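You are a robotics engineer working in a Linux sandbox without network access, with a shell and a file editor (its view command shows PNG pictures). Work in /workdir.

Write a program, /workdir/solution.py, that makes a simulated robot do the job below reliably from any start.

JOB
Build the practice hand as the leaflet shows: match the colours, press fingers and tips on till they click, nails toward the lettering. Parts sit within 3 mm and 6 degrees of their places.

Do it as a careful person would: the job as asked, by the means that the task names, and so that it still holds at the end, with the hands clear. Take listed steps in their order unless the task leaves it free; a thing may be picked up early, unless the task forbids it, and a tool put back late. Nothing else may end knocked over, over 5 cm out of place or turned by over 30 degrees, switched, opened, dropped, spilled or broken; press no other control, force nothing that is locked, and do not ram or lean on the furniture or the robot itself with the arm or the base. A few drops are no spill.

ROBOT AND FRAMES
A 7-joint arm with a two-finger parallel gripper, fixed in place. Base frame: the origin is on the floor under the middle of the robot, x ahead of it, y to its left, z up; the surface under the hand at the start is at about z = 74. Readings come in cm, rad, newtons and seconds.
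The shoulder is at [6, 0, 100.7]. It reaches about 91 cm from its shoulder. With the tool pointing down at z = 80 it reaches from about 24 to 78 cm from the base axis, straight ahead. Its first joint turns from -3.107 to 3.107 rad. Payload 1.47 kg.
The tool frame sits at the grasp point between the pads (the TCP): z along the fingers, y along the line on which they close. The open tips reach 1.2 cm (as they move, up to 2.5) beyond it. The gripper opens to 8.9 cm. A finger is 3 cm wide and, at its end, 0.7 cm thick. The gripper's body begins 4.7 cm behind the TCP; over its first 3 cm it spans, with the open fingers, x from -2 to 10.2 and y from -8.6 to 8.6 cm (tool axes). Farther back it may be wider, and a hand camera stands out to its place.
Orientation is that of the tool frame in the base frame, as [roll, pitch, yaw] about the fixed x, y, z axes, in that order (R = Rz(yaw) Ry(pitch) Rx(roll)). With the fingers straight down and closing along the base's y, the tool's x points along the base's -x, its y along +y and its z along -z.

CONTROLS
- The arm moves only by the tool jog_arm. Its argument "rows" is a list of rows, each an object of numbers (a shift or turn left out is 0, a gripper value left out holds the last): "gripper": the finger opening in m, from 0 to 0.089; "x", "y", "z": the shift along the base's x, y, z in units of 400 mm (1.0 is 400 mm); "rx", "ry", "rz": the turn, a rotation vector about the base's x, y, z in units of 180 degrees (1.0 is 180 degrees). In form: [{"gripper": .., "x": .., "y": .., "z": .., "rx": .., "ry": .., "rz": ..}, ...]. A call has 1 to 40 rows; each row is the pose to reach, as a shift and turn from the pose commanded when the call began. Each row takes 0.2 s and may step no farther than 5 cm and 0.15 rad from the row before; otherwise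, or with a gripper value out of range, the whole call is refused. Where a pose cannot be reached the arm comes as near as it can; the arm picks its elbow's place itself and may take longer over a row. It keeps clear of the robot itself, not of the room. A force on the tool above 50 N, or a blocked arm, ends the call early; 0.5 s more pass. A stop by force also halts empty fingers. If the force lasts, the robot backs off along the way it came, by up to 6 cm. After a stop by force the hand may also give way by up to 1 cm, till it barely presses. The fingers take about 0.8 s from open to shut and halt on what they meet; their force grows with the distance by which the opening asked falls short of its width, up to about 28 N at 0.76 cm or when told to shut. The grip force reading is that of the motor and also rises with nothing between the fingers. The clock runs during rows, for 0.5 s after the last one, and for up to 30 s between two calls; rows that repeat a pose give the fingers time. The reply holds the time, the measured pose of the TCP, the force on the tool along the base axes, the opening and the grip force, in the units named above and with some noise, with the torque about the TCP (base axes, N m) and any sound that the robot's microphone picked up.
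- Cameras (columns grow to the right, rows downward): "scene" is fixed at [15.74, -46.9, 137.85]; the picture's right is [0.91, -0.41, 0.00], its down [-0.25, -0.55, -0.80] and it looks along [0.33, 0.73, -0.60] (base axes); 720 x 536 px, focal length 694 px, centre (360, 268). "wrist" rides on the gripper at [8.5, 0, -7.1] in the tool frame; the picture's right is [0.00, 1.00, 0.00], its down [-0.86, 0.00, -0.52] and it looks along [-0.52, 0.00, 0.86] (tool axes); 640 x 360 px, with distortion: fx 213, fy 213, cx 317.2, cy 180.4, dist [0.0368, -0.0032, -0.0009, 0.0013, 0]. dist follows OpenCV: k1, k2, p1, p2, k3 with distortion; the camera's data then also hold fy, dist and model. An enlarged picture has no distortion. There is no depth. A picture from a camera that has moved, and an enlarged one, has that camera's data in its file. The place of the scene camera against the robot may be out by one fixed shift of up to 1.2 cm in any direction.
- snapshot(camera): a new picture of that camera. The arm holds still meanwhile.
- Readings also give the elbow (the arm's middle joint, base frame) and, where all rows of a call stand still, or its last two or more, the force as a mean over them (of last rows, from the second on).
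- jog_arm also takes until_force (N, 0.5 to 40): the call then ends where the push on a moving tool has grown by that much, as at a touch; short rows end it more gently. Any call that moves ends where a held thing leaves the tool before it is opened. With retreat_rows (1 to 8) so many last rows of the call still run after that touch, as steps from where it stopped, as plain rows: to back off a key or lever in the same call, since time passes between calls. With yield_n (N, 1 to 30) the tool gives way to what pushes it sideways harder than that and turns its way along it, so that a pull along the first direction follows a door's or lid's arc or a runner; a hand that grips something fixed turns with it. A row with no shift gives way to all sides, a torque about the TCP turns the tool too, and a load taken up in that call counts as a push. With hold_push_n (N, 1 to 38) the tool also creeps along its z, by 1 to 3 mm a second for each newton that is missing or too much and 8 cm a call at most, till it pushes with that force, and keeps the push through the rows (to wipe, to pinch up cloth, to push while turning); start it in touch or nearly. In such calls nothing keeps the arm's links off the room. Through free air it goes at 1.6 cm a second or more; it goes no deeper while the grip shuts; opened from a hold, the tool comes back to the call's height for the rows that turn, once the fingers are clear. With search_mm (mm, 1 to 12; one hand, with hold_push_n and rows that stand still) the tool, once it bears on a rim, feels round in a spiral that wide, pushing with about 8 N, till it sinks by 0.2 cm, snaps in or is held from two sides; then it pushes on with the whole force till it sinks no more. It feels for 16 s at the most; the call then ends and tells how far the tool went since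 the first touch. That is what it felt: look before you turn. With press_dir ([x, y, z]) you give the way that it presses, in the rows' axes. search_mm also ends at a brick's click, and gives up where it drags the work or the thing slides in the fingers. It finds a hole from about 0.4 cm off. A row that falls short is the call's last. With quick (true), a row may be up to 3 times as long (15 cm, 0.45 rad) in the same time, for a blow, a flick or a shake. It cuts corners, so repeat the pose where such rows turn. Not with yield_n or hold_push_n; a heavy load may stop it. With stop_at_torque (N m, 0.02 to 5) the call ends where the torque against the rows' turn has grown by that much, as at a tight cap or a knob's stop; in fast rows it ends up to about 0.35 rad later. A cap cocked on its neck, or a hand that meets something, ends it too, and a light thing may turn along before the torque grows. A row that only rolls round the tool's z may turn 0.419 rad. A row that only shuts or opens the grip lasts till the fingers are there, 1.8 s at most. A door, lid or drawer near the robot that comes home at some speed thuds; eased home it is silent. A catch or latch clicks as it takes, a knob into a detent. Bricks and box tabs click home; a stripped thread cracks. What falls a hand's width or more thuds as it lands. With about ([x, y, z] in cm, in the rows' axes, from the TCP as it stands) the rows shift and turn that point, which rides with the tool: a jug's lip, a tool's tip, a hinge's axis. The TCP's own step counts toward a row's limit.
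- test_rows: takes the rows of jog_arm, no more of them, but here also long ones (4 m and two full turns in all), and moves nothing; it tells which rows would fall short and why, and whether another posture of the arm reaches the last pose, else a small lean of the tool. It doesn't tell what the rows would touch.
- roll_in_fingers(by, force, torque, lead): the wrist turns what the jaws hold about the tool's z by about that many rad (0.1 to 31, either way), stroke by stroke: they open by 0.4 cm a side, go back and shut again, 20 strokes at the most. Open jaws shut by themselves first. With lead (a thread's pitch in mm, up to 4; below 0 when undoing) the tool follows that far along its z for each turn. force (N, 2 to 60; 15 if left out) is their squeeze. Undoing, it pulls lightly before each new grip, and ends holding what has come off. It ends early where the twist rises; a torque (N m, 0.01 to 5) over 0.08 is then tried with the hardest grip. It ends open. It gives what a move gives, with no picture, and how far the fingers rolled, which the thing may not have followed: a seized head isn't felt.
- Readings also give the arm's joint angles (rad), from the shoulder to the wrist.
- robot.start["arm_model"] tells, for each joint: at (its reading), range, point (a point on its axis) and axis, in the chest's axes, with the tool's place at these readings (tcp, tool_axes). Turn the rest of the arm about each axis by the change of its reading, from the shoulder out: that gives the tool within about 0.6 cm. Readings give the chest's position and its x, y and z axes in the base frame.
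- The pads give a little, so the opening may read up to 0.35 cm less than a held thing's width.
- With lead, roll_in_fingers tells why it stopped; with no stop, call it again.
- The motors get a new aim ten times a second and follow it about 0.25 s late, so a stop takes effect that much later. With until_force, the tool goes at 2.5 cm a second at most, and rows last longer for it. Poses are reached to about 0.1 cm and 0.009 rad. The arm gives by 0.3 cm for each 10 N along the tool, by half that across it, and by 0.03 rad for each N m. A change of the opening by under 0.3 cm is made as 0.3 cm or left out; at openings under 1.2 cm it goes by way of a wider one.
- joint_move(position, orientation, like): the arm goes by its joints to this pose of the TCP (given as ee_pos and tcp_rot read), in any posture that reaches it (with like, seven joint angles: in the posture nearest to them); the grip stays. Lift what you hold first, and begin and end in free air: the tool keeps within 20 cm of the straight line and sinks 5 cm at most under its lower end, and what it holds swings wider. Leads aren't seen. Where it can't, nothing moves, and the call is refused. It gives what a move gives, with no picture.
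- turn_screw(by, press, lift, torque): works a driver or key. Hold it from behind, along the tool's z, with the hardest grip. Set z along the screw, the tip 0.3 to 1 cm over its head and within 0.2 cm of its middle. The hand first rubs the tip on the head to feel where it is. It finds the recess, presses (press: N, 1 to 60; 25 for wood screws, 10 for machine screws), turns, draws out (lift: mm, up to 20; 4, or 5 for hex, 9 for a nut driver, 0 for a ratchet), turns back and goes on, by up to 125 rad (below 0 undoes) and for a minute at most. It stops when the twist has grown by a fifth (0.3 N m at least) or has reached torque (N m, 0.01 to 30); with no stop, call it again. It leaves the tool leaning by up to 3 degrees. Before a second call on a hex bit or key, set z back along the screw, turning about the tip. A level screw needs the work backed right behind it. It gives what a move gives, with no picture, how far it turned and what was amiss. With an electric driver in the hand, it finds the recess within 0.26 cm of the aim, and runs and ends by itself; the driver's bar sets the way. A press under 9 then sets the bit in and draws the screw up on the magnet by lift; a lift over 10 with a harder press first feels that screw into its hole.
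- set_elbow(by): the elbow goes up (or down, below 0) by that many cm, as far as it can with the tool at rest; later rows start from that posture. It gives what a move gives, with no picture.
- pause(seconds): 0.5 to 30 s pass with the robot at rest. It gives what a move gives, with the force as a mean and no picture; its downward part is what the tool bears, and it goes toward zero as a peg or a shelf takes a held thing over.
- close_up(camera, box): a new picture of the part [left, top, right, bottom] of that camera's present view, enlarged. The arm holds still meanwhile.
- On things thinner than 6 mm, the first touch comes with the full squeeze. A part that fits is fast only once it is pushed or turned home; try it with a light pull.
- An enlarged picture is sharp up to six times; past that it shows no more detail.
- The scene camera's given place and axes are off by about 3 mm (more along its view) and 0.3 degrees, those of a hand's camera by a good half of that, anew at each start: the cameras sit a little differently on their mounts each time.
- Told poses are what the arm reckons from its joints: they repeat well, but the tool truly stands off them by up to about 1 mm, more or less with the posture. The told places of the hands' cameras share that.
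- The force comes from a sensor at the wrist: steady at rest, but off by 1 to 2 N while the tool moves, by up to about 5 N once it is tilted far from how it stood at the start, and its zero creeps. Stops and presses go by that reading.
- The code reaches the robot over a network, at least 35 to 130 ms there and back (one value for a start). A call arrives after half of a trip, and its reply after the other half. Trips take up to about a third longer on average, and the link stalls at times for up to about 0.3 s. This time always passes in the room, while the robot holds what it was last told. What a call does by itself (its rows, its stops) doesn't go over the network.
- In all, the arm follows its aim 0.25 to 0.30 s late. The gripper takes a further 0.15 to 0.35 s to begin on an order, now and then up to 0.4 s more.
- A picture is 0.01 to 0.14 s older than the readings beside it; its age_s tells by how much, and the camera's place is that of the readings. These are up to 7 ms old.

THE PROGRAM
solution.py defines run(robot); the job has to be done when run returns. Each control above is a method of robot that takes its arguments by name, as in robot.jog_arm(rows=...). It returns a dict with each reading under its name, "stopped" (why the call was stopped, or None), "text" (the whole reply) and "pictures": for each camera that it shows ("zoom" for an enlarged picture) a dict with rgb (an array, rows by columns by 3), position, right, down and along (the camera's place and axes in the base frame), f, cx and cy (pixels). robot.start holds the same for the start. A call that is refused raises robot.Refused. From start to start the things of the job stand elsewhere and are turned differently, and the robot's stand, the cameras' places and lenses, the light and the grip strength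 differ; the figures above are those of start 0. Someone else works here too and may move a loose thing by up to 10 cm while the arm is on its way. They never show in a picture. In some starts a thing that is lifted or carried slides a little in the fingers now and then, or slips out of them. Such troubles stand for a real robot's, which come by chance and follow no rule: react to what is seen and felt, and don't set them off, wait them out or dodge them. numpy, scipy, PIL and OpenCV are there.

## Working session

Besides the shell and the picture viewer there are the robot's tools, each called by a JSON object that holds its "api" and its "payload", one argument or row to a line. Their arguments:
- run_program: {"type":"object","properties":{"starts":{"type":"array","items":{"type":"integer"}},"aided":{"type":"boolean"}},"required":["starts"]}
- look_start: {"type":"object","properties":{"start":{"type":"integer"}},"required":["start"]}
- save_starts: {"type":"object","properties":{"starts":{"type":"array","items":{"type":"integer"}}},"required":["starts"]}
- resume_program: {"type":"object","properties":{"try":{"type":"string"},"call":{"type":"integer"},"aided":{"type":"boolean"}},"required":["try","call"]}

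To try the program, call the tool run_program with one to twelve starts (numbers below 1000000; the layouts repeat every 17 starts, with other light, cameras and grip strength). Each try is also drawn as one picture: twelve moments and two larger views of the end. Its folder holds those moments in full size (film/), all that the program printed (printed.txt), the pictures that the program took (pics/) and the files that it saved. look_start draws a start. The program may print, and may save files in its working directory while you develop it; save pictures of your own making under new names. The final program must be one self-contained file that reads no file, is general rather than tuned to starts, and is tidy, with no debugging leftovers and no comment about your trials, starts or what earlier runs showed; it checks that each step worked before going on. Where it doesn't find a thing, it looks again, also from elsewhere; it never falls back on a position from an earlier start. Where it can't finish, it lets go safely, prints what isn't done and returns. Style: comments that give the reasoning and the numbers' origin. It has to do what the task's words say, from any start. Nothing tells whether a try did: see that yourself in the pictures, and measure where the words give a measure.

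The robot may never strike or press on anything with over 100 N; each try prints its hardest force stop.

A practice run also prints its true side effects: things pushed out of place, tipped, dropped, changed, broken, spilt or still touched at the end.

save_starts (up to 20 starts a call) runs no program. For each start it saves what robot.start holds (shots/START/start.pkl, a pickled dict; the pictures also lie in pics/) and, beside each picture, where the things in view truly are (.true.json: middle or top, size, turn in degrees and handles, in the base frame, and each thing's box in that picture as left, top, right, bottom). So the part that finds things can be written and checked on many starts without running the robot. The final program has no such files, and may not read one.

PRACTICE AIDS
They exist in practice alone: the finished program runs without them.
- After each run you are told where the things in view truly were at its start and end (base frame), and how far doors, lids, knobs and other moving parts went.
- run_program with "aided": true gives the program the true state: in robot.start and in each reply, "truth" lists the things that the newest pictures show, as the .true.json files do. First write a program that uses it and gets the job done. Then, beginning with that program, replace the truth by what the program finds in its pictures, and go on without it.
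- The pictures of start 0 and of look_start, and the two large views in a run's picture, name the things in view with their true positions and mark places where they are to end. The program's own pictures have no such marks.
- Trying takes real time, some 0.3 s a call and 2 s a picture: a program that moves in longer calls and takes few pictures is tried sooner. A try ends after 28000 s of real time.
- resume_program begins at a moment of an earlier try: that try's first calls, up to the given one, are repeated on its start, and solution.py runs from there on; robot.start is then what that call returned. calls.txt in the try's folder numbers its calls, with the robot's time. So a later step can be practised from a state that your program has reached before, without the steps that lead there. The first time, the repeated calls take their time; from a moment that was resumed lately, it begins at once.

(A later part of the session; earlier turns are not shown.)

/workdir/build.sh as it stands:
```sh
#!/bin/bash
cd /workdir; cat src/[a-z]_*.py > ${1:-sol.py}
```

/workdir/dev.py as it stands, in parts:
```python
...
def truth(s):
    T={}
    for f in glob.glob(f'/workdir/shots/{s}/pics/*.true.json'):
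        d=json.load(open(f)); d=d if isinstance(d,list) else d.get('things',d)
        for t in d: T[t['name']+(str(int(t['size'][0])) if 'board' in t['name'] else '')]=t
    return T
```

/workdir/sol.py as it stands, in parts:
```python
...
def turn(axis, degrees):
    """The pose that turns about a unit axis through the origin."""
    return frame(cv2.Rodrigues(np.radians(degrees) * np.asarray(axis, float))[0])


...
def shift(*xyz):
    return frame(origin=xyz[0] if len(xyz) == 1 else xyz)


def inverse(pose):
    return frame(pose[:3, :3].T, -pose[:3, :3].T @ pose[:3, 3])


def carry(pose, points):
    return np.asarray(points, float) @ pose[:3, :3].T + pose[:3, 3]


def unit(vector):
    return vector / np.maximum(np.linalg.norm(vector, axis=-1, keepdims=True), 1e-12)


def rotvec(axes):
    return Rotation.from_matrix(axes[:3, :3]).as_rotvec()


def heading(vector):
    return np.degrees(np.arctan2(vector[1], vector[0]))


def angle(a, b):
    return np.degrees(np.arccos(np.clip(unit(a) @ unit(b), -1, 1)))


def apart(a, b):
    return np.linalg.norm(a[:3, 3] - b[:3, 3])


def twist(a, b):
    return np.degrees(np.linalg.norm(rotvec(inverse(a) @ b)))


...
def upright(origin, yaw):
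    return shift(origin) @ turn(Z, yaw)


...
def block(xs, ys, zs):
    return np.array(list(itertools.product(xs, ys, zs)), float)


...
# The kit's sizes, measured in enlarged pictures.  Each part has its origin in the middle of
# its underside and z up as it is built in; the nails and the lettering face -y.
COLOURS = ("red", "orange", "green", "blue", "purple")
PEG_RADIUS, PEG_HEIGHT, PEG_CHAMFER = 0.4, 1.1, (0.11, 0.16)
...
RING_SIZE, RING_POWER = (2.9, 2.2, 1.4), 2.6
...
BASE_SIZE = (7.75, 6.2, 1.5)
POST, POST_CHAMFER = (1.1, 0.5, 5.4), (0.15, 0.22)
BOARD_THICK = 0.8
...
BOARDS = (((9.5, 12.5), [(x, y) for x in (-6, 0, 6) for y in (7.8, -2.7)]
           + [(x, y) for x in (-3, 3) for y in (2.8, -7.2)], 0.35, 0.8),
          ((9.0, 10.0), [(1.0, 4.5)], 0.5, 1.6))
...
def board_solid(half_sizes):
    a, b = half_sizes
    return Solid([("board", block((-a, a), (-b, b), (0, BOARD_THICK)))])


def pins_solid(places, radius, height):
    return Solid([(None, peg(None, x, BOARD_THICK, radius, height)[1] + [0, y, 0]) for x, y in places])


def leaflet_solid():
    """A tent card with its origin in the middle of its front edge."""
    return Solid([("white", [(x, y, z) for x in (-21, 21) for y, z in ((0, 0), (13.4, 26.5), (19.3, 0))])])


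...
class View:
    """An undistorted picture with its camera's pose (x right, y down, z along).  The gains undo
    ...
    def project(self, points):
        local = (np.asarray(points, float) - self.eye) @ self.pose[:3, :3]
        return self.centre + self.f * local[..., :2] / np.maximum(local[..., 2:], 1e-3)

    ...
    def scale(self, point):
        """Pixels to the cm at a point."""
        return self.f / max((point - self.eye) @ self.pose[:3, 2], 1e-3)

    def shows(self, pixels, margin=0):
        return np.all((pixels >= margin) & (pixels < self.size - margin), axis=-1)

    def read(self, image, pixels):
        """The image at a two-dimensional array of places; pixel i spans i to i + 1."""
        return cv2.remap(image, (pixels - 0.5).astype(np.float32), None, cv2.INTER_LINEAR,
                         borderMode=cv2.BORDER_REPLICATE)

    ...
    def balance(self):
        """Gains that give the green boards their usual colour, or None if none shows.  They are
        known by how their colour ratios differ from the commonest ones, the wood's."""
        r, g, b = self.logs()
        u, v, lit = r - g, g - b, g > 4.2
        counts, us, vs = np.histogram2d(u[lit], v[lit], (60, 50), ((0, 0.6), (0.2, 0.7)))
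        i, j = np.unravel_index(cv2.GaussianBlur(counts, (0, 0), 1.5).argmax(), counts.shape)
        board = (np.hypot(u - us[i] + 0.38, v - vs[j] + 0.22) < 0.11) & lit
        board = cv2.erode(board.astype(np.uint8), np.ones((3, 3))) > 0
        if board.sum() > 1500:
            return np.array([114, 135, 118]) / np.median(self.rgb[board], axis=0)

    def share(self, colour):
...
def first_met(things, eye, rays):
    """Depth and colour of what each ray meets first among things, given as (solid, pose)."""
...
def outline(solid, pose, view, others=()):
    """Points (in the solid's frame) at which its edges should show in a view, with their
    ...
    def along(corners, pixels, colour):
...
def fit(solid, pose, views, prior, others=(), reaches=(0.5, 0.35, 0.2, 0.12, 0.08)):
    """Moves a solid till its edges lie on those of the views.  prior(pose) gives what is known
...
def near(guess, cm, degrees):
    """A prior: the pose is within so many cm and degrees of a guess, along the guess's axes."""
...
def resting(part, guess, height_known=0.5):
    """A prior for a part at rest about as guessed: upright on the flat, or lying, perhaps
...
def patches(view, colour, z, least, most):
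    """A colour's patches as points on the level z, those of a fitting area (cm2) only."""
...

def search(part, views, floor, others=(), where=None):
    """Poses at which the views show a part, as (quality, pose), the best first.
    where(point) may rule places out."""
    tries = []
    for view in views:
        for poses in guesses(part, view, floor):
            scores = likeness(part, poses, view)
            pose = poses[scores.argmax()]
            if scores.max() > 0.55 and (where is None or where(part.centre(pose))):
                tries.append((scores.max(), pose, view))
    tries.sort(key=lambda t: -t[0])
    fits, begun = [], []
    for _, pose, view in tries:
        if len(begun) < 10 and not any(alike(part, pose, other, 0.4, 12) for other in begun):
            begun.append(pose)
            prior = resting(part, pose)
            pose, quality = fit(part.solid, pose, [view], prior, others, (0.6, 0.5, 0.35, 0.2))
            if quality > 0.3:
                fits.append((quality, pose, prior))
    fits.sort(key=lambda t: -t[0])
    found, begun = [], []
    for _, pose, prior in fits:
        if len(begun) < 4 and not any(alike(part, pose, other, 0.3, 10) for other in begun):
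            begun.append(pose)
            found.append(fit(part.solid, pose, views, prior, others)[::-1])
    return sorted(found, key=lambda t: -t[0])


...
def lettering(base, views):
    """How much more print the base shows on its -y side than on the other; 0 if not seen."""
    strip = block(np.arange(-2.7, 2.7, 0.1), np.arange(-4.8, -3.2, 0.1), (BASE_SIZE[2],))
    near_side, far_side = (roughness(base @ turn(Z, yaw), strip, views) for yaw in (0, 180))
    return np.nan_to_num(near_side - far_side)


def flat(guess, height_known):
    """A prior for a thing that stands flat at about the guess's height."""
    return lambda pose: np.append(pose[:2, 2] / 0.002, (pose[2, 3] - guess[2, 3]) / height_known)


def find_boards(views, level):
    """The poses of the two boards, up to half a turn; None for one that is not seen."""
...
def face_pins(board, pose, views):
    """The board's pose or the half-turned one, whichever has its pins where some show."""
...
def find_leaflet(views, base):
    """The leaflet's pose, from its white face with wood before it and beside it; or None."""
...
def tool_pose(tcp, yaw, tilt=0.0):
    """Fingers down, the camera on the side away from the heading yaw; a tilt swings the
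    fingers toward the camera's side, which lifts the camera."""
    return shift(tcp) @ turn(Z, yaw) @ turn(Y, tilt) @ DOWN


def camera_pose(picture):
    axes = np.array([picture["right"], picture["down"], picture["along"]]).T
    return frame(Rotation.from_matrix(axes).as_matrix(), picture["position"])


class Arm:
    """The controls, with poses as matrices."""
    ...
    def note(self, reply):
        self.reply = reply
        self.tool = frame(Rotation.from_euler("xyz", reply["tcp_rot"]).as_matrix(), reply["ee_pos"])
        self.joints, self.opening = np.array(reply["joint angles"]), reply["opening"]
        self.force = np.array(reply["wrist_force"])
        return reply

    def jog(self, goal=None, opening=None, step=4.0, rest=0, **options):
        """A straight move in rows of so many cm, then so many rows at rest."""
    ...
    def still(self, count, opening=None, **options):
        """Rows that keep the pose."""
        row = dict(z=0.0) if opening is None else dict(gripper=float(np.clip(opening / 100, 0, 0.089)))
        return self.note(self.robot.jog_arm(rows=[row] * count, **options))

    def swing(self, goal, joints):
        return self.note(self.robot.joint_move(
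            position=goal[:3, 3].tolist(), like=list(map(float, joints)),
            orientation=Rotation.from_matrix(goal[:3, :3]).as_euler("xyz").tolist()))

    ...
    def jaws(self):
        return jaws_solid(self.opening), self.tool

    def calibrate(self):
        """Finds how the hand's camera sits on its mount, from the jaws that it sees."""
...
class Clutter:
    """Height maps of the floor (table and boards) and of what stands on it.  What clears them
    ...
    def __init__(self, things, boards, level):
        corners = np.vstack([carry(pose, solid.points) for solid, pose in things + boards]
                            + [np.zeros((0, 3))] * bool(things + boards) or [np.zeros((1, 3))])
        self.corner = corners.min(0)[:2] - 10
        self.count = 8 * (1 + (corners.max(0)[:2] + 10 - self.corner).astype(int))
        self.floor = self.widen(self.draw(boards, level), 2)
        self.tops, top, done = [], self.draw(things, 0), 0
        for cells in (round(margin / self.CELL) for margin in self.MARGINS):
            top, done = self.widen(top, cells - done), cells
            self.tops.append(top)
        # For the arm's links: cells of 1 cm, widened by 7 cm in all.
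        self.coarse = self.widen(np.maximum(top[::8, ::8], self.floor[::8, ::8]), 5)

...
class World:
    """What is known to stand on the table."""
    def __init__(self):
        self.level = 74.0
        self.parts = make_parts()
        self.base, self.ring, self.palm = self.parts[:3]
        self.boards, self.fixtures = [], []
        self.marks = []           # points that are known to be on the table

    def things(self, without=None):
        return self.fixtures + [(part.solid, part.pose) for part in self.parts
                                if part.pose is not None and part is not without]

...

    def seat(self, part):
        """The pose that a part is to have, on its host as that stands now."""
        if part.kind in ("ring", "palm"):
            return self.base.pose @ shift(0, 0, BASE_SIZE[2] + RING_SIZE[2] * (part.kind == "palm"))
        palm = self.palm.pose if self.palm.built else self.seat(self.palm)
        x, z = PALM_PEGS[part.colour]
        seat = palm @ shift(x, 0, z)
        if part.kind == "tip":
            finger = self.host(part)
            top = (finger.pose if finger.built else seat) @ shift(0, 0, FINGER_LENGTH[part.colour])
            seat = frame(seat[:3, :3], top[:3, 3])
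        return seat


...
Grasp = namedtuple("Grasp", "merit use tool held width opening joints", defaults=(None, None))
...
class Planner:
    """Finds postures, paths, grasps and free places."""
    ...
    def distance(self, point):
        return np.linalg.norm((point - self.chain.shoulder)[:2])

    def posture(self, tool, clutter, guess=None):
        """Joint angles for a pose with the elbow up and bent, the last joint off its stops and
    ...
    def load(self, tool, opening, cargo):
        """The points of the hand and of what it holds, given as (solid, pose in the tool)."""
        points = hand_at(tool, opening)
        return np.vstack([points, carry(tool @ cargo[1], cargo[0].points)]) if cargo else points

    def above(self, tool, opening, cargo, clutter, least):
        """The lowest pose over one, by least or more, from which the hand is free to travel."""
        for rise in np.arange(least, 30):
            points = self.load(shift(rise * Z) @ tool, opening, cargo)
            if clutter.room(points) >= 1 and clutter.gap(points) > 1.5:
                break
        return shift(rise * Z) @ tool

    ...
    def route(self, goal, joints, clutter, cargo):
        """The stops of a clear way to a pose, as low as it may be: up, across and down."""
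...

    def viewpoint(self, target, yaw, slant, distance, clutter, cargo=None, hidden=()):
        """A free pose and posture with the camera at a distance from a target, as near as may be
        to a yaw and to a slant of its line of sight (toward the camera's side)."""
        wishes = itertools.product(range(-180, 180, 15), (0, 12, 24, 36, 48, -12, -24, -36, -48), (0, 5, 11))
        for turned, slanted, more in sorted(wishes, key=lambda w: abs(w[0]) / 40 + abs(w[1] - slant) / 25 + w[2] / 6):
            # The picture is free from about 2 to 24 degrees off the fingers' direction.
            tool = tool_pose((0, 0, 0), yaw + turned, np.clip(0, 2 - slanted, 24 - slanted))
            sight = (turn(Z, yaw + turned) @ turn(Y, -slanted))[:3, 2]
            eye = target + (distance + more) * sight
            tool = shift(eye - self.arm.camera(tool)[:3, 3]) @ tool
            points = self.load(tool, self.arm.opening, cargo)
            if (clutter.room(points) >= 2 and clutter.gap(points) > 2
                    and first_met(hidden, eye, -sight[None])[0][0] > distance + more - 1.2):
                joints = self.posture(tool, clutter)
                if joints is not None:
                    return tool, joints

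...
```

```bash
cd /workdir; python3 - <<'EOF'
import re
def sub(f,a,b):
    s=open(f).read(); assert s.count(a)==1,(f,a,s.count(a)); open(f,'w').write(s.replace(a,b))
sub('src/c_vision.py','''        """Gains that give the green boards their usual colour, or None if none shows.  They are
        known by how their colour ratios differ from the commonest ones, the wood's."""''','''        """Gives the green boards their usual colour, if they show, and returns the gains.  They
        are known by how their colour ratios differ from the commonest ones, the wood's."""''')
sub('src/c_vision.py','''        if board.sum() > 1500:
            return np.array([114, 135, 118]) / np.median(self.rgb[board], axis=0)
''','''        if board.sum() < 1500:
            return np.ones(3)
        gains = np.array([114, 135, 118]) / np.median(self.rgb[board], axis=0)
        self.rgb, self.maps = self.rgb * np.float32(gains), {}
        return gains
''')
sub('src/d_find.py','''def search(part, views, floor, others=(), where=None):
    """Poses at which the views show a part, as (quality, pose), the best first.
    where(point) may rule places out."""''','''def hidden(point, view, others, slack):
    """Whether a point is out of a view, or lies more than slack behind something else."""
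    depth = first_met([*others, *view.hand], view.eye, unit(point - view.eye)[None])[0][0]
    return depth < np.linalg.norm(point - view.eye) - slack or not view.shows(view.project(point), 5)


def search(part, views, floor, others=()):
    """Poses at which the views show a part, as (quality, pose), the best first."""''')
sub('src/d_find.py','''(where is None or where(part.centre(pose))):''','''not hidden(part.centre(pose), view, others, part.solid.radius):''')
sub('src/h_plan.py','''    def viewpoint(self, target, yaw, slant, distance, clutter, cargo=None, hidden=()):
        """A free pose and posture with the camera at a distance from a target, as near as may be
        to a yaw and to a slant of its line of sight (toward the camera's side)."""''','''    def viewpoint(self, target, yaw, slant, distance, off, clutter, cargo=None, screens=()):
        """A free pose and posture with the camera at a distance from a target, as near as may be
        to a yaw and to a slant of its line of sight (toward the camera's side).  That line runs
        at least off degrees from the fingers' direction, and past the screens."""''')
sub('src/h_plan.py','''            # The picture is free from about 2 to 24 degrees off the fingers' direction.
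            tool = tool_pose((0, 0, 0), yaw + turned, np.clip(0, 2 - slanted, 24 - slanted))''','''            # The picture begins at -9 degrees; beyond 24 a held thing may be in the way.
            tool = tool_pose((0, 0, 0), yaw + turned, np.clip(0, off - slanted, 24 - slanted))''')
sub('src/h_plan.py','first_met(hidden, eye','first_met(screens, eye')
sub('src/g_room.py','''        corners = np.vstack([carry(pose, solid.points) for solid, pose in things + boards]
                            + [np.zeros((0, 3))] * bool(things + boards) or [np.zeros((1, 3))])''','''        corners = np.vstack([carry(pose, solid.points) for solid, pose in things + boards] or [Z])''')
sub('src/g_room.py','''        self.base, self.ring, self.palm = self.parts[:3]
''','''        self.base, self.ring, self.palm = self.parts[:3]
        self.base.built = True
''')
EOF
cat > src/i_scout.py <<'EOF'


# ---------------------------------------------------------------- going about and looking

class Trouble(Exception):
    """A step did not go as planned."""


class Scout:
    """Moves the hand about and keeps what is known of the world up to date."""
    SURE = 0.62       # a right fit finds 0.75 of its edges or more, a wrong one under 0.6

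    def __init__(self, robot):
        self.arm, self.world = Arm(robot), World()
        self.plan = Planner(self.arm, self.world)
        self.holds = self.grasp = None          # the part in the jaws, and how it is held

    def cargo(self):
        return self.holds and (self.holds.solid, self.grasp.held)

    def settle(self, goal):
        """Goes straight to a pose and takes out what the motors leave over."""
        for _ in range(3):
            if apart(self.arm.tool, goal) < 0.03 and twist(self.arm.tool, goal) < 0.3:
                return
            self.arm.jog(goal)
        if apart(self.arm.tool, goal) > 0.3 or twist(self.arm.tool, goal) > 2:
            raise Trouble("the arm falls short")

    def rise(self, clutter, least=0):
        """Goes straight up till the hand is free to travel."""
        goal = self.plan.above(self.arm.tool, self.arm.opening, self.cargo(), clutter, least)
        if apart(goal, self.arm.tool) > 0.1:
            self.arm.jog(goal, step=2.0)

    def travel(self, goal, joints, clutter):
        self.rise(clutter)
        stops = None if joints is None else self.plan.route(goal, joints, clutter, self.cargo())
        if stops is None:
            raise Trouble("no clear way")
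        for tool, angles in stops:
            # Over 0.3 rad a straight line strays from the checked arc by more than 0.7 cm.
            if np.all(np.abs(angles - self.arm.joints) < [0.3, 0.3, 0.3, 0.4, 0.4, 0.4, 0.6]):
                self.arm.jog(tool)
            else:
                self.arm.swing(tool, angles)
            if self.arm.reply["stopped"]:
                raise Trouble(self.arm.reply["stopped"])

    def face(self, target, yaw, slant, distance, off, screens=(), clutter=None):
        """Brings the camera to a viewpoint."""
        clutter = clutter or self.world.clutter()
        found = self.plan.viewpoint(target, yaw, slant, distance, off, clutter, self.cargo(), screens)
        if found is None:
            raise Trouble("no viewpoint")
        self.travel(*found, clutter)

    def overlook(self, point):
        """Looks down on a point from over the height of the leaflet, whatever stands around."""
        point = np.append(point[:2], self.world.level)
        sky = Clutter([], [], self.world.level + 27)
        self.rise(self.world.clutter() if self.world.boards else sky)
        self.face(point, self.plan.bearing(point) + 180, 0, 41, 20, clutter=sky)
        return self.arm.view(point, 100)

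    def tiles(self, point):
        """Views of 42 by 60 cm about a point, at 15 pixels to the cm."""
        yaw = heading(self.arm.tool[:3, 0])
        return [self.arm.view(carry(upright(point, yaw), place), 12)
                for place in block((-9, 9), (-9, 9), (0,))]

    def close_view(self, part, pose=None):
        return self.arm.view(part.centre(pose), 1.1 * part.solid.radius + 0.4)

    def sweep(self, near):
        """Places to search from, all round the robot, the nearest to a point first."""
        bearing = self.plan.bearing(near)
        return [carry(upright(self.plan.chain.shoulder, bearing + more), 55 * X)
                for more in (0, 35, -35, 70, -70)]

    def survey(self):
        """Finds the boards, the base, the leaflet and all the parts."""
        arm, world = self.arm, self.world
        views = [View(picture, camera_pose(picture)) for picture in (arm.lenses["scene"],)]
        views.append(arm.view(carry(arm.tool, 30 * Z), 100))
        for view in views:
            view.balance()
        seen = [points.mean(0) for view in views
                for points in patches(view, "board", world.level + BOARD_THICK, 60, 600)]
        seen = [point for point in seen if 25 < self.plan.distance(point) < 95]
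        middle = [(np.min(seen, 0) + np.max(seen, 0)) / 2] if seen else []
        wide, calibrated = [], False
        for point in middle + seen + self.sweep(arm.tool[:3, 3]):
            wide.append(self.overlook(point))
            arm.gains = arm.gains * wide[-1].balance()
            if not calibrated:
                calibrated = arm.calibrate()
                arm.still(1, 8.9)
            boards = find_boards(wide, world.level)
            if all(pose is not None for pose in boards):
                break
        else:
            raise Trouble("the boards are not to be seen")
        TRACE("calibrated", calibrated, arm.mount_error[:3, 3], arm.gains)
        places = [pose[:3, 3] for pose in boards]
        tiles = [arm.view((places[0] + places[1]) / 2, 13)]
        for place in sorted(places, key=self.plan.distance, reverse=True):
            for side in (-8, 8):        # two viewpoints tell heights
                wide.append(self.overlook(carry(upright(place, self.plan.bearing(place)), side * Y)))
                tiles += self.tiles(place)
        for board, pose in zip(BOARDS, boards):
            solid = board_solid(board[0])
            pose = face_pins(board, fit(solid, pose, tiles, flat(pose, 0.05))[0], tiles)
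            world.boards.append((solid, pose))
            world.fixtures.append((pins_solid(*board[1:]), pose))
            world.marks.extend(carry(pose, solid.points))
        if not self.recognise(world.base, tiles + wide):
            self.seek(world.base, (places[0] + places[1]) / 2)
        leaflet = find_leaflet(wide, world.base.pose)
        if leaflet is None:
            raise Trouble("the leaflet is not to be seen")
        world.fixtures.append((leaflet_solid(), leaflet))
        world.marks.extend(carry(leaflet, [[-21, 0, 0], [21, 0, 0]]))
        for part in world.parts[1:]:
            self.recognise(part, tiles)
        for part in world.parts[1:]:
            if part.pose is None:
                self.seek(part, places[part.kind in ("ring", "palm")])
        world.marks.extend(part.centre() for part in world.parts)
        TRACE("survey", views=tiles + wide)

    def recognise(self, part, views):
        """Searches views for a part; tells whether it was found."""
        world = self.world
        others = [thing for thing in world.things(part) if part is not world.base or thing in world.fixtures]
        floor = world.level + (part is not world.base) * BOARD_THICK / 2
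        found = search(part, views, floor, others)
        TRACE("recognise", part, found)
        if not found or found[0][0] < self.SURE:
            return False
        pose = found[0][1]
        if part is world.base:
            side = lettering(pose, views)
            TRACE("lettering", side)
            if abs(side) < 0.05:
                return False
            pose = pose @ turn(Z, 180 * (side < 0))
        world.move(part, pose)
        return True

    def seek(self, part, near):
        """Searches for a part: about a point first, then all over the table."""
        world = self.world
        if not part.built:
            part.pose = None
        around = [carry(upright(near, self.plan.bearing(near)), offset)
                  for offset in ((0, 0, 0), (-8, 14, 0), (-8, -14, 0))]
        for point in around + [pose[:3, 3] for _, pose in world.boards] + self.sweep(near):
            wide = self.overlook(point)
            if self.recognise(part, self.tiles(np.append(point[:2], world.level)) + [wide]):
                return
        raise Trouble(f"the {part.name} is not to be seen")

    def confirm(self, part, views, prior=None):
        """Fits a part anew where it is thought to be; tells whether it is there."""
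        pose, quality = fit(part.solid, part.pose, views, prior or resting(part, part.pose, 0.25),
                            self.world.things(part) + self.carried())
        TRACE("confirm", part, pose, quality, views=views)
        if quality >= self.SURE:
            self.world.move(part, pose)
        return quality >= self.SURE

    def carried(self):
        return [(self.holds.solid, self.arm.tool @ self.grasp.held)] if self.holds else []

    def look_over(self, part, yaw):
        """Looks down on a loose part and on those around it.  Returns the view of the part."""
        world, centre = self.world, part.centre()
        self.face(centre, yaw, 0, 16 + 2 * part.solid.radius, 14, world.things(part))
        close, around = self.close_view(part), [self.arm.view(centre, radius) for radius in (6.5, 13)]
        lost = [] if self.confirm(part, [close]) else [part]
        for other in world.parts[1:]:
            if other is not part and other.pose is not None and not other.built:
                views = [view for view in around if in_sight(other, view, world.things(other))]
                if views and not self.confirm(other, views[:1], near(other.pose, 0.2, 5)):
                    lost.append(other)
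        places = [other.centre() for other in lost]
        for other in lost:
            other.pose = None
        for other in lost:
            self.recognise(other, around + [close])
        for other, place in zip(lost, places):
            if other.pose is None:
                self.seek(other, place)
        if part in lost:
            raise Trouble(f"the {part.name} has moved")
        return close
EOF
cat > src/j_build.py <<'EOF'


# ---------------------------------------------------------------- building

def in_jaws(part, tool, held):
    """A prior for a held part.  The pads centre it and keep it square to them; between them
    it may have slid or swung, and a round part may have rolled."""
    guess, back = tool @ held, inverse(tool)
    pinch = carry(inverse(held), 1.5 * Z)

    def prior(pose):
        moved = carry(back @ pose, pinch) - 1.5 * Z
        turned = np.degrees(cv2.Rodrigues((back @ pose @ inverse(held))[:3, :3])[0][:, 0])
        rolled = turned @ held[:3, 2] * (part.kind in ("finger", "tip"))
        turned = (turned - rolled * held[:3, 2]) / [1, 3, 1]
        errors = np.hstack([moved / [0.06, 0.04, 0.1], turned, rolled / 2])
        return np.arcsinh(errors)           # large errors are rare, not impossible
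    return prior


class Builder(Scout):
    """Takes the parts and puts them together."""
    TOUCH = 4.0       # newtons: twice the error of the force reading in motion

    def grips(self):
        """Whether the opening fits the held part; the pads give by up to 0.35 cm."""
        return -0.6 < self.arm.opening - self.grasp.width < 0.35

    def check_grip(self):
        """Measures how the part sits in the jaws."""
        arm, part = self.arm, self.holds
        if not self.grips():
            raise Trouble(f"the {part.name} is not in the jaws")
        guess = arm.tool @ self.grasp.held
        view = self.close_view(part, guess)
        pose, quality = fit(part.solid, guess, [view], in_jaws(part, arm.tool, self.grasp.held))
        TRACE("held", part, pose, quality, guess, views=[view])
        if quality > 0.5:
            self.grasp = self.grasp._replace(held=inverse(arm.tool) @ pose)

    def let_go(self):
        """Opens the jaws a little, notes where the part is and draws the hand up from it."""
        part, grasp = self.holds, self.grasp
        part.pose, part.misses = self.arm.tool @ grasp.held, []
        self.holds = self.grasp = None
        self.arm.still(1, max(self.arm.opening, grasp.width) + 1.0)
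        self.rise(self.world.clutter(), 2)

    def take(self, part):
        arm, plan, world = self.arm, self.plan, self.world
        grasp = plan.grasp(part)
        top = self.look_over(part, heading(-grasp.tool[:3, 0]) if grasp else plan.bearing(part.centre()) + 180)
        grasp = plan.grasp(part, like=grasp and grasp.tool)
        if grasp is None:
            raise Trouble(f"no way to take the {part.name}")
        TRACE("grasp", part, grasp)
        arm.still(1, grasp.opening)
        clutter = world.clutter()
        hover = plan.above(grasp.tool, grasp.opening, None, clutter, 2)
        self.travel(hover, plan.posture(hover, clutter, grasp.joints), clutter)
        view = self.close_view(part)
        if not (self.confirm(part, [view]) and self.confirm(part, [top, view])):
            raise Trouble(f"the {part.name} has moved")
        grasp = plan.grasp(part, like=grasp.tool, within=20)
        if grasp is None:
            raise Trouble(f"no way to take the {part.name}")
        TRACE("grasp", part, grasp)
        if abs(grasp.opening - arm.opening) > 0.15:
            arm.still(1, grasp.opening)
        self.settle(plan.above(grasp.tool, grasp.opening, None, world.clutter(), 2))
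        arm.jog(grasp.tool, step=0.5, until_force=self.TOUCH)
        if arm.reply["stopped"]:
            if arm.tool[2, 3] - grasp.tool[2, 3] > 0.25:
                part.misses.append(grasp.tool)
                raise Trouble(f"the hand touched something over the {part.name}")
            arm.jog(shift(0.08 * Z) @ arm.tool)         # off the floor
        arm.still(1, 0.0)
        held = inverse(arm.tool) @ part.pose
        held[1, 3] = (inverse(grasp.tool) @ part.pose)[1, 3]        # the jaws centre it
        self.holds, self.grasp = part, grasp._replace(held=held)
        if not self.grips():
            self.let_go()
            part.misses.append(grasp.tool)
            raise Trouble(f"the jaws missed the {part.name}")
        part.pose = None
        self.rise(world.clutter(), 2)
        self.check_grip()

    def set_down(self):
        """Puts the held part on a free place, upright if that is what it was taken for."""
        arm, plan, part = self.arm, self.plan, self.holds
        landing = plan.landing(part, self.grasp._replace(tool=arm.tool))
        if landing is None:
            raise Trouble(f"no place for the {part.name}")
        tool, joints = landing
        wanted, clutter = tool @ self.grasp.held, self.world.clutter()
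        hover = plan.above(tool, arm.opening, self.cargo(), clutter, 2)
        self.travel(hover, plan.posture(hover, clutter, joints), clutter)
        self.check_grip()
        tool = wanted @ inverse(self.grasp.held)
        self.settle(shift(1.2 * Z) @ tool)
        arm.jog(shift(-0.5 * Z) @ tool, step=0.3, until_force=self.TOUCH - 1)
        TRACE("set down", arm.tool[:3, 3] - tool[:3, 3])
        self.let_go()

    def look_at_host(self, part, yaw):
        """Looks down on the place where a part is to go.  Returns the view."""
        world = self.world
        host, top = world.host(part), carry(world.seat(part), world.depth(part) * Z)
        self.face(top, yaw, 0, 15, 4, world.things())
        wide = self.arm.view(world.base.centre(), 10)
        if not self.confirm(world.base, [wide], near(world.base.pose, [0.1, 0.1, 0.02], [0.1, 0.1, 1])):
            self.seek(world.base, world.base.centre())
            raise Trouble("the base has moved")
        return self.arm.view(top, 3.5 if host.kind == "finger" else 6.5)

    def mount(self):
        """Puts the held part on its seat."""
        arm, plan, world, part = self.arm, self.plan, self.world, self.holds
        host, depth = world.host(part), world.depth(part)

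        def seat():
            seats = plan.seats(part, self.grasp.held, world.clutter())
            if not seats:
                raise Trouble(f"the seat of the {part.name} is out of reach")
            return min(seats, key=lambda s: twist(s[0], arm.tool))

        def sharp():
            return near(host.pose, [0.2, 0.2, 0.04], [0.5, 0.5, 2])

        top = self.look_at_host(part, heading(-seat()[0][:3, 0]))
        self.confirm(host, [top], sharp())
        tool, joints = seat()
        clutter = world.clutter()
        hover = plan.above(tool, arm.opening, self.cargo(), clutter, depth + 1)
        self.travel(hover, plan.posture(hover, clutter, joints), clutter)
        self.check_grip()
        view = arm.view(carry(world.seat(part), depth * Z), 3.5 if host.kind == "finger" else 5)
        if not self.confirm(host, [top, view], sharp()):
            raise Trouble(f"the {host.name} has moved")
        tool = seat()[0]
        self.settle(shift((depth + 0.4) * Z) @ tool)
        TRACE("over", views=[arm.view(carry(world.seat(part), depth * Z), 2.5)])
        arm.jog(shift(-0.2 * Z) @ tool, step=0.3, until_force=self.TOUCH + 1)
        TRACE("slid", arm.tool[:3, 3] - tool[:3, 3])
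        if arm.tool[2, 3] - tool[2, 3] > depth - 0.3:
            arm.still(5, hold_push_n=10, search_mm=3, press_dir=[0, 0, -1])
            TRACE("searched", arm.tool[:3, 3] - tool[:3, 3])
        for force in (10,) if part.kind in ("ring", "palm") else (12, 22, 30, 38):
            arm.still(8, hold_push_n=force, press_dir=[0, 0, -1])
            TRACE("pushed", force, arm.tool[:3, 3] - tool[:3, 3])
            if "click" in arm.reply["text"]:
                break
        arm.jog(shift(0.03 * max(arm.force[2], 0) * Z) @ arm.tool)
        self.let_go()
        part.pose = world.seat(part)
        part.built = True
        self.confirm(part, [self.close_view(part)], near(part.pose, [0.05, 0.05, 0.3], [1, 1, 5]))
        TRACE("seated", part)

    def build(self, part):
        for attempt in range(8):
            TRACE("build", part, attempt)
            try:
                if not self.holds:
                    if part.pose is None:
                        self.seek(part, self.arm.tool[:3, 3])
                    self.take(part)
                if self.grasp.use == "fit":
                    self.mount()
                    return
                self.set_down()
            except (Trouble, self.arm.robot.Refused) as trouble:
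                print(trouble)
                if self.holds and not self.grips():
                    self.holds = self.grasp = None
        raise Trouble(f"the {part.name} is not built in")


def run(robot):
    builder = Builder(robot)
    builder.survey()
    for part in builder.world.parts[1:]:
        builder.build(part)
EOF
python3 - <<'EOF'
def sub(f,a,b):
    s=open(f).read(); assert s.count(a)==1,(f,a,s.count(a)); open(f,'w').write(s.replace(a,b))
sub('/workdir/src/g_room.py','''    def seat(self, part):''','''    def move(self, part, pose):
        """Notes a part's new pose; what is built onto it goes along."""
        for other in self.parts[1:]:
            if other.built and part.built and self.host(other) is part:
                self.move(other, pose @ inverse(part.pose) @ other.pose)
        part.pose = pose

    def depth(self, part):
        """How far the post or the peg stands up from a part's seat."""
        ring = POST[2] - BASE_SIZE[2]
        return dict(ring=ring, palm=ring - RING_SIZE[2]).get(part.kind, PEG_HEIGHT)

    def seat(self, part):''')
sub('/workdir/src/d_find.py','''def search(part, views''','''def in_sight(part, view, others):
    """Whether a view shows enough of a part to tell if it is still there."""
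    probes = carry(part.pose, np.vstack(list(part.probes.values())))
    probes = probes[::len(probes) // 20 + 1]
    return (view.scale(part.centre()) > 9 and view.shows(view.project(probes), 8).all()
            and np.mean([hidden(probe, view, others, 0.5) for probe in probes]) < 0.3)


def search(part, views''')
EOF
cat > exp/trace.py <<'EOF'


# ======== development harness
import pickle, os, time, traceback, glob
NAMES=lambda p:{'base':'hand base','ring':'wrist ring','palm':'plastic palm'}.get(p.kind) or ('plastic thumb' if p.name=='red finger' else p.colour+(' pegged finger' if p.kind=='finger' else ' nailed fingertip'))
KNOWN=('stopped','time_s','ee_pos','tcp_rot','wrist_force','ft_torque','opening','grip_force','joint angles','elbow','chest position','chest axes','text','truth','pictures',"joints allow a turn about the tool's z of")
class G: n=0; truth={}; b=None; log=None; t=0; k=0
def R(x,d=2): return '['+' '.join(('%.'+str(d)+'f')%v for v in np.ravel(x))+']'
def LOG(*a):
    G.log.write('%d t%.0f '%(G.n,G.t)+' '.join(R(x) if isinstance(x,np.ndarray) else '%.2f'%x if isinstance(x,float) else str(x) for x in a)+'\n'); G.log.flush()
class Spy:
    def __init__(s,robot): s.robot,s.start,s.Refused=robot,robot.start,robot.Refused
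    def __getattr__(s,name):
        def call(**kw):
            try: r=getattr(s.robot,name)(**kw)
            except s.Refused as e: G.n+=1; LOG('  REFUSED',name,e); raise
            G.n+=1; G.t=r.get('time_s',G.t)
            for t in r.get('truth') or []: G.truth[t['name']]=dict(t,n=G.n)
            if 'ee_pos' in r:
                o={k:v for k,v in kw.items() if k not in('rows','position','orientation','like','press_dir')}
                LOG('  .',name[:3],len(kw.get('rows',[])) or '',o or '',R(r['ee_pos']),'F',R(r['wrist_force'],1),'o',r['opening'],r['grip_force'],(r['stopped'] or '')[:90],{k:v for k,v in r.items() if k not in KNOWN} or '')
                if 'search_mm' in kw: LOG('   text',r['text'][:400].replace('\n',' | '))
            return r
        return call
def vs_truth(part,pose):
    t=G.truth.get(NAMES(part))
    if not t: return ''
    return 'T(%d) d%s tilt %.0f/%d yaw %.0f/%d'%(G.n-t['n'],R(part.centre(pose)-t['centre']),angle(pose[:3,2],Z),t['tilt'],heading(pose[:3,0]),t['yaw'])
def overlay(views,things,tag):
    os.makedirs('ov',exist_ok=True)
    for j,v in enumerate(views):
        im=np.clip(v.rgb[:,:,::-1],0,255).astype(np.uint8).copy()
        for i,(so,T) in enumerate(things):
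            try: P,n,c=outline(so,T,v,[t for k,t in enumerate(things) if k!=i])
            except Exception: continue
            for p in v.project(carry(T,P)): im[int(p[1]),int(p[0]):int(p[0])+2]=(255,255,0)
        cv2.imwrite('ov/%04d_%s_%d.jpg'%(G.n,tag.replace(' ','-'),j),im)
def keep(tag,**kw):
    os.makedirs('fits',exist_ok=True); G.k+=1
    kw['views']=[dict(jpg=cv2.imencode('.jpg',np.clip(v.raw[:,:,::-1],0,255).astype(np.uint8),[1,97,cv2.IMWRITE_JPEG_SAMPLING_FACTOR,cv2.IMWRITE_JPEG_SAMPLING_FACTOR_444])[1],f=v.f,c=v.centre,pose=v.pose,hand=getattr(v,'hand_at',None)) for v in kw['views']]
    pickle.dump(dict(kw,state=state(),truth=G.truth),open('fits/%04d_%d_%s.pkl'%(G.n,G.k,tag.replace(' ','-')),'wb'))
_vi=View.__init__
def _init(s,picture,pose,gains=(1,1,1),hand=()):
    _vi(s,picture,pose,gains,hand); s.raw=picture['rgb']
    if hand and G.b: s.hand_at=(G.b.arm.opening,G.b.arm.tool)
View.__init__=_init
def state():
    b=G.b; w=b.world
    return dict(parts=[{k:v for k,v in vars(p).items() if k not in('solid','probes')} for p in w.parts],boards=[p for _,p in w.boards],fixtures=[p for _,p in w.fixtures],marks=w.marks,
        mount=b.arm.mount_error,gains=b.arm.gains,holds=b.holds and b.holds.name,grasp=b.grasp and tuple(b.grasp),tool=b.arm.tool,joints=b.arm.joints,opening=b.arm.opening,n=G.n)
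def restore(b,st):
    w=b.world
    for p,d in zip(w.parts,st['parts']): vars(p).update(d)
    w.boards=[(board_solid(B[0]),P) for B,P in zip(BOARDS,st['boards'])]
    w.fixtures=list(zip([pins_solid(*B[1:]) for B in BOARDS]+[leaflet_solid()],st['fixtures'])); w.marks=st['marks']
    b.arm.mount_error,b.arm.gains=st['mount'],st['gains']
    b.holds=next((p for p in w.parts if p.name==st['holds']),None); b.grasp=st['grasp'] and Grasp(*st['grasp'])
def TRACE(tag,*a,views=()):
    b=G.b; w=b.world
    if tag=='recognise':
        p,f=a; LOG(tag,p.name,[round(q,2) for q,P in f],vs_truth(p,f[0][1]) if f else '')
    elif tag=='confirm':
        p,P,q=a; LOG(tag,p.name,'q',q,'v%d'%len(views),'moved',p.centre(P)-p.centre(),'%.1f'%twist(P,p.pose),vs_truth(p,P))
        if views[0].scale(p.centre())>25 or q<0.7:
            overlay(views[-1:],[(p.solid,P)]+w.things(p)+b.carried(),'c_'+p.name); keep('c_'+p.name,name=p.name,pose=P,views=views)
    elif tag=='held':
        p,P,q,g=a; T=b.arm.tool; LOG(tag,p.name,'q',q,'slid',T[:3,:3].T@(p.centre(P)-p.centre(g)),'turned',R(np.degrees(T[:3,:3].T@rotvec(P@inverse(g))),1),vs_truth(p,P))
        overlay(views,[(p.solid,P)],'h_'+p.name); keep('h_'+p.name,name=p.name,pose=P,views=views)
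    elif tag=='grasp':
        p,g=a; LOG(tag,p.name,g.use,'merit',float(g.merit),'lean %.0f'%angle(g.tool[:3,2],-Z),'camz %.2f'%g.tool[2,0],'w',float(g.width),'open',float(g.opening),'q',R(g.joints,1))
    elif tag=='seated':
        p=a[0]; d=inverse(w.seat(p))@p.pose; LOG(tag,p.name,d[:3,3],R(np.degrees(rotvec(d)),1),vs_truth(p,p.pose))
    elif tag=='build':
        LOG('==== build',a[0].name,a[1],'cpu %.0f'%time.process_time()); os.makedirs('state',exist_ok=True); pickle.dump(state(),open('state/%d.pkl'%G.n,'wb'))
    else:
        LOG(tag,*[x.name if isinstance(x,Part) else x for x in a])
        if views:
            overlay(views,w.things()+w.boards*(tag=='survey')+b.carried(),tag)
            if tag=='survey': keep(tag,views=views)
_print=print
def print(*a):
    LOG('PRINT',*a); _print(*a)
_bi=Builder.__init__
def _binit(s,robot):
    _bi(s,robot); G.b=s
    if RESUME:
        restore(s,pickle.load(open('/workdir/runs/%s/state/%d.pkl'%RESUME,'rb'))); s.survey=lambda:None; G.n=RESUME[1]
Builder.__init__=_binit
_bb=Builder.build
def _build(s,part):
    if STOP and part.name==STOP: raise SystemExit
    if not part.built: _bb(s,part)
Builder.build=_build
_run=run
def run(robot):
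    G.log=open('log.txt','w')
    if RESUME:
        st=pickle.load(open('/workdir/runs/%s/start.pkl'%RESUME[0],'rb')); robot.start['arm_model']=st['arm_model']; now=dict(robot.start); robot.start.update(st)
    pickle.dump(dict(robot.start),open('start.pkl','wb'))
    spy=Spy(robot)
    if RESUME:
        _an=Arm.__init__
        def _ainit(s,r): _an(s,r); s.note(robot.jog_arm(rows=[dict(z=0.0)]))
        Arm.__init__=_ainit
    try: _run(spy)
    except SystemExit: pass
    except Exception: LOG(traceback.format_exc()); _print(traceback.format_exc()[-600:])
    LOG('END cpu %.0f'%time.process_time())
EOF
cat > mk.sh <<'EOF'
#!/bin/bash
# mk.sh [STOP part name] [resume run] [call]: dev build with tracing into solution.py
cd /workdir; ./build.sh; 
( cat sol.py exp/trace.py; echo "STOP='$1'"; if [ -n "$2" ]; then echo "RESUME=('$2',$3)"; else echo "RESUME=None"; fi ) > solution.py; python3 -c "import ast;ast.parse(open('solution.py').read())"
EOF
chmod +x mk.sh; ./mk.sh "red finger"
```

```text
(no output)
```

{"api": "run_program", "payload": {
  "starts": [0,9],
  "aided": true
}}

```text
start 0: the program ran to its end; ended at 112 s after 110 calls; force stops 0; side effects: none; picture: runs/011_start0/film.png
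truly, at the start (base frame, cm): hand base middle [44.6, 25.9, 76.7], turned -130.0 degrees; wrist ring middle [55.6, 42.6, 75.5], turned 13.0 degrees; plastic palm middle [54.2, 54.1, 79.8], turned -83.0 degrees; plastic thumb middle [52.5, 1.3, 75.8], turned -45.0 degrees; red nailed fingertip middle [48.2, -0.4, 75.7], turned 47.0 degrees; orange pegged finger middle [39.0, 1.1, 75.7], turned 152.0 degrees; orange nailed fingertip middle [49.1, -5.4, 75.6], turned -12.0 degrees; green pegged finger middle [54.8, 7.4, 75.7], turned -150.0 degrees; green nailed fingertip middle [50.5, -11.1, 74.9], turned 48.0 degrees; blue pegged finger middle [55.8, -3.0, 77.7], turned -90.0 degrees; blue nailed fingertip middle [42.8, 11.9, 75.6], turned 88.0 degrees; purple pegged finger middle [50.8, 6.0, 76.7], turned -90.0 degrees; purple nailed fingertip middle [55.1, -13.2, 74.7], turned 38.0 degrees; parts board middle [48.0, 47.5, 75.2], turned -90.0 degrees
truly, at the end (base frame, cm): hand base middle [44.6, 25.9, 76.7], turned -130.0 degrees; wrist ring middle [44.6, 25.9, 76.5], turned 50.0 degrees; plastic palm middle [45.6, 27.0, 82.2], turned -130.0 degrees; plastic thumb middle [52.5, 1.3, 75.8], turned -45.0 degrees; red nailed fingertip middle [48.2, -0.4, 75.7], turned 47.0 degrees; orange pegged finger middle [39.0, 1.1, 75.7], turned 152.0 degrees; orange nailed fingertip middle [49.1, -5.4, 75.6], turned -12.0 degrees; green pegged finger middle [54.8, 7.4, 75.7], turned -150.0 degrees; green nailed fingertip middle [50.5, -11.1, 74.9], turned 48.0 degrees; blue pegged finger middle [55.8, -3.0, 77.7], turned -90.0 degrees; blue nailed fingertip middle [42.8, 11.9, 75.6], turned 88.0 degrees; purple pegged finger middle [50.8, 6.0, 76.7], turned -90.0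 degrees; purple nailed fingertip middle [55.1, -13.2, 74.7], turned 38.0 degrees; parts board middle [48.0, 47.5, 75.2], turned -90.0 degrees; parts board middle [48.0, 3.0, 74.8], turned -90.0 degrees; practice hand leaflet middle [74.7, 16.5, 87.3], turned -83.0 degrees

start 9: the program ran to its end; ended at 39 s after 52 calls; force stops 0; side effects: none; picture: runs/011_start9/film.png
truly, at the start (base frame, cm): hand base middle [10.4, 55.2, 76.7], turned -26.0 degrees; wrist ring middle [-6.2, 73.3, 75.5], turned 51.0 degrees; plastic palm middle [11.3, 73.3, 79.8], turned 125.0 degrees; plastic thumb middle [48.2, 36.8, 75.0], turned 143.0 degrees; red nailed fingertip middle [25.1, 37.7, 75.7], turned -51.0 degrees; orange pegged finger middle [45.9, 39.6, 74.9], turned -22.0 degrees; orange nailed fingertip middle [39.2, 32.5, 74.8], turned 174.0 degrees; green pegged finger middle [27.8, 47.7, 75.7], turned 86.0 degrees; green nailed fingertip middle [38.7, 38.7, 75.6], turned 74.0 degrees; blue pegged finger middle [37.0, 27.4, 74.9], turned 44.0 degrees; blue nailed fingertip middle [14.6, 35.4, 74.8], turned 73.0 degrees; purple pegged finger middle [42.3, 32.4, 74.8], turned -110.0 degrees; purple nailed fingertip middle [33.4, 43.6, 75.5], turned 104.0 degrees; parts board middle [0.4, 74.6, 75.2], turned -45.0 degrees; parts board middle [31.8, 43.1, 74.8], turned -45.0 degrees
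truly, at the end (base frame, cm): hand base middle [10.4, 55.2, 76.7], turned -26.0 degrees; wrist ring middle [-6.2, 73.3, 75.5], turned 51.0 degrees; plastic palm middle [11.3, 73.3, 79.8], turned 125.0 degrees; plastic thumb middle [48.2, 36.8, 75.0], turned 143.0 degrees; red nailed fingertip middle [25.1, 37.7, 75.7], turned -51.0 degrees; orange pegged finger middle [45.9, 39.6, 74.9], turned -22.0 degrees; orange nailed fingertip middle [39.2, 32.5, 74.8], turned 174.0 degrees; green pegged finger middle [27.8, 47.7, 75.7], turned 86.0 degrees; green nailed fingertip middle [38.7, 38.7, 75.6], turned 74.0 degrees; blue pegged finger middle [37.0, 27.4, 74.9], turned 44.0 degrees; blue nailed fingertip middle [14.6, 35.4, 74.8], turned 73.0 degrees; purple pegged finger middle [42.3, 32.4, 74.8], turned -110.0 degrees; purple nailed fingertip middle [33.4, 43.6, 75.5], turned 104.0 degrees; parts board middle [31.8, 43.1, 74.8], turned -45.0 degrees; practice hand leaflet middle [40.1, 74.3, 87.3], turned -42.0 degrees
it found no way there; nothing moved
it found no way there; nothing moved
it found no way there; nothing moved
it found no way there; nothing moved
it found no way there; nothing moved
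it found no way there; nothing moved
it found no way there; nothing moved
it found no way there; nothing moved
Traceback (most recent call last):
  File "solution.py", line 1837, in run
    try: _run(spy)
         ~~~~^^^^^
  File "solution.py", line 1732, in run
    builder.build(part)
    ~~~~~~~~~~~~~^^^^^^
  File "solution.py", line 1824, in _build
    if not part.built: _bb(s,part)
                       ~~~^^^^^^^^
  File "solution.py", line 1725, in build
    raise Trouble(f"the {part.name} is not built in")
<run_path>.Trouble: the ring is not built in
```

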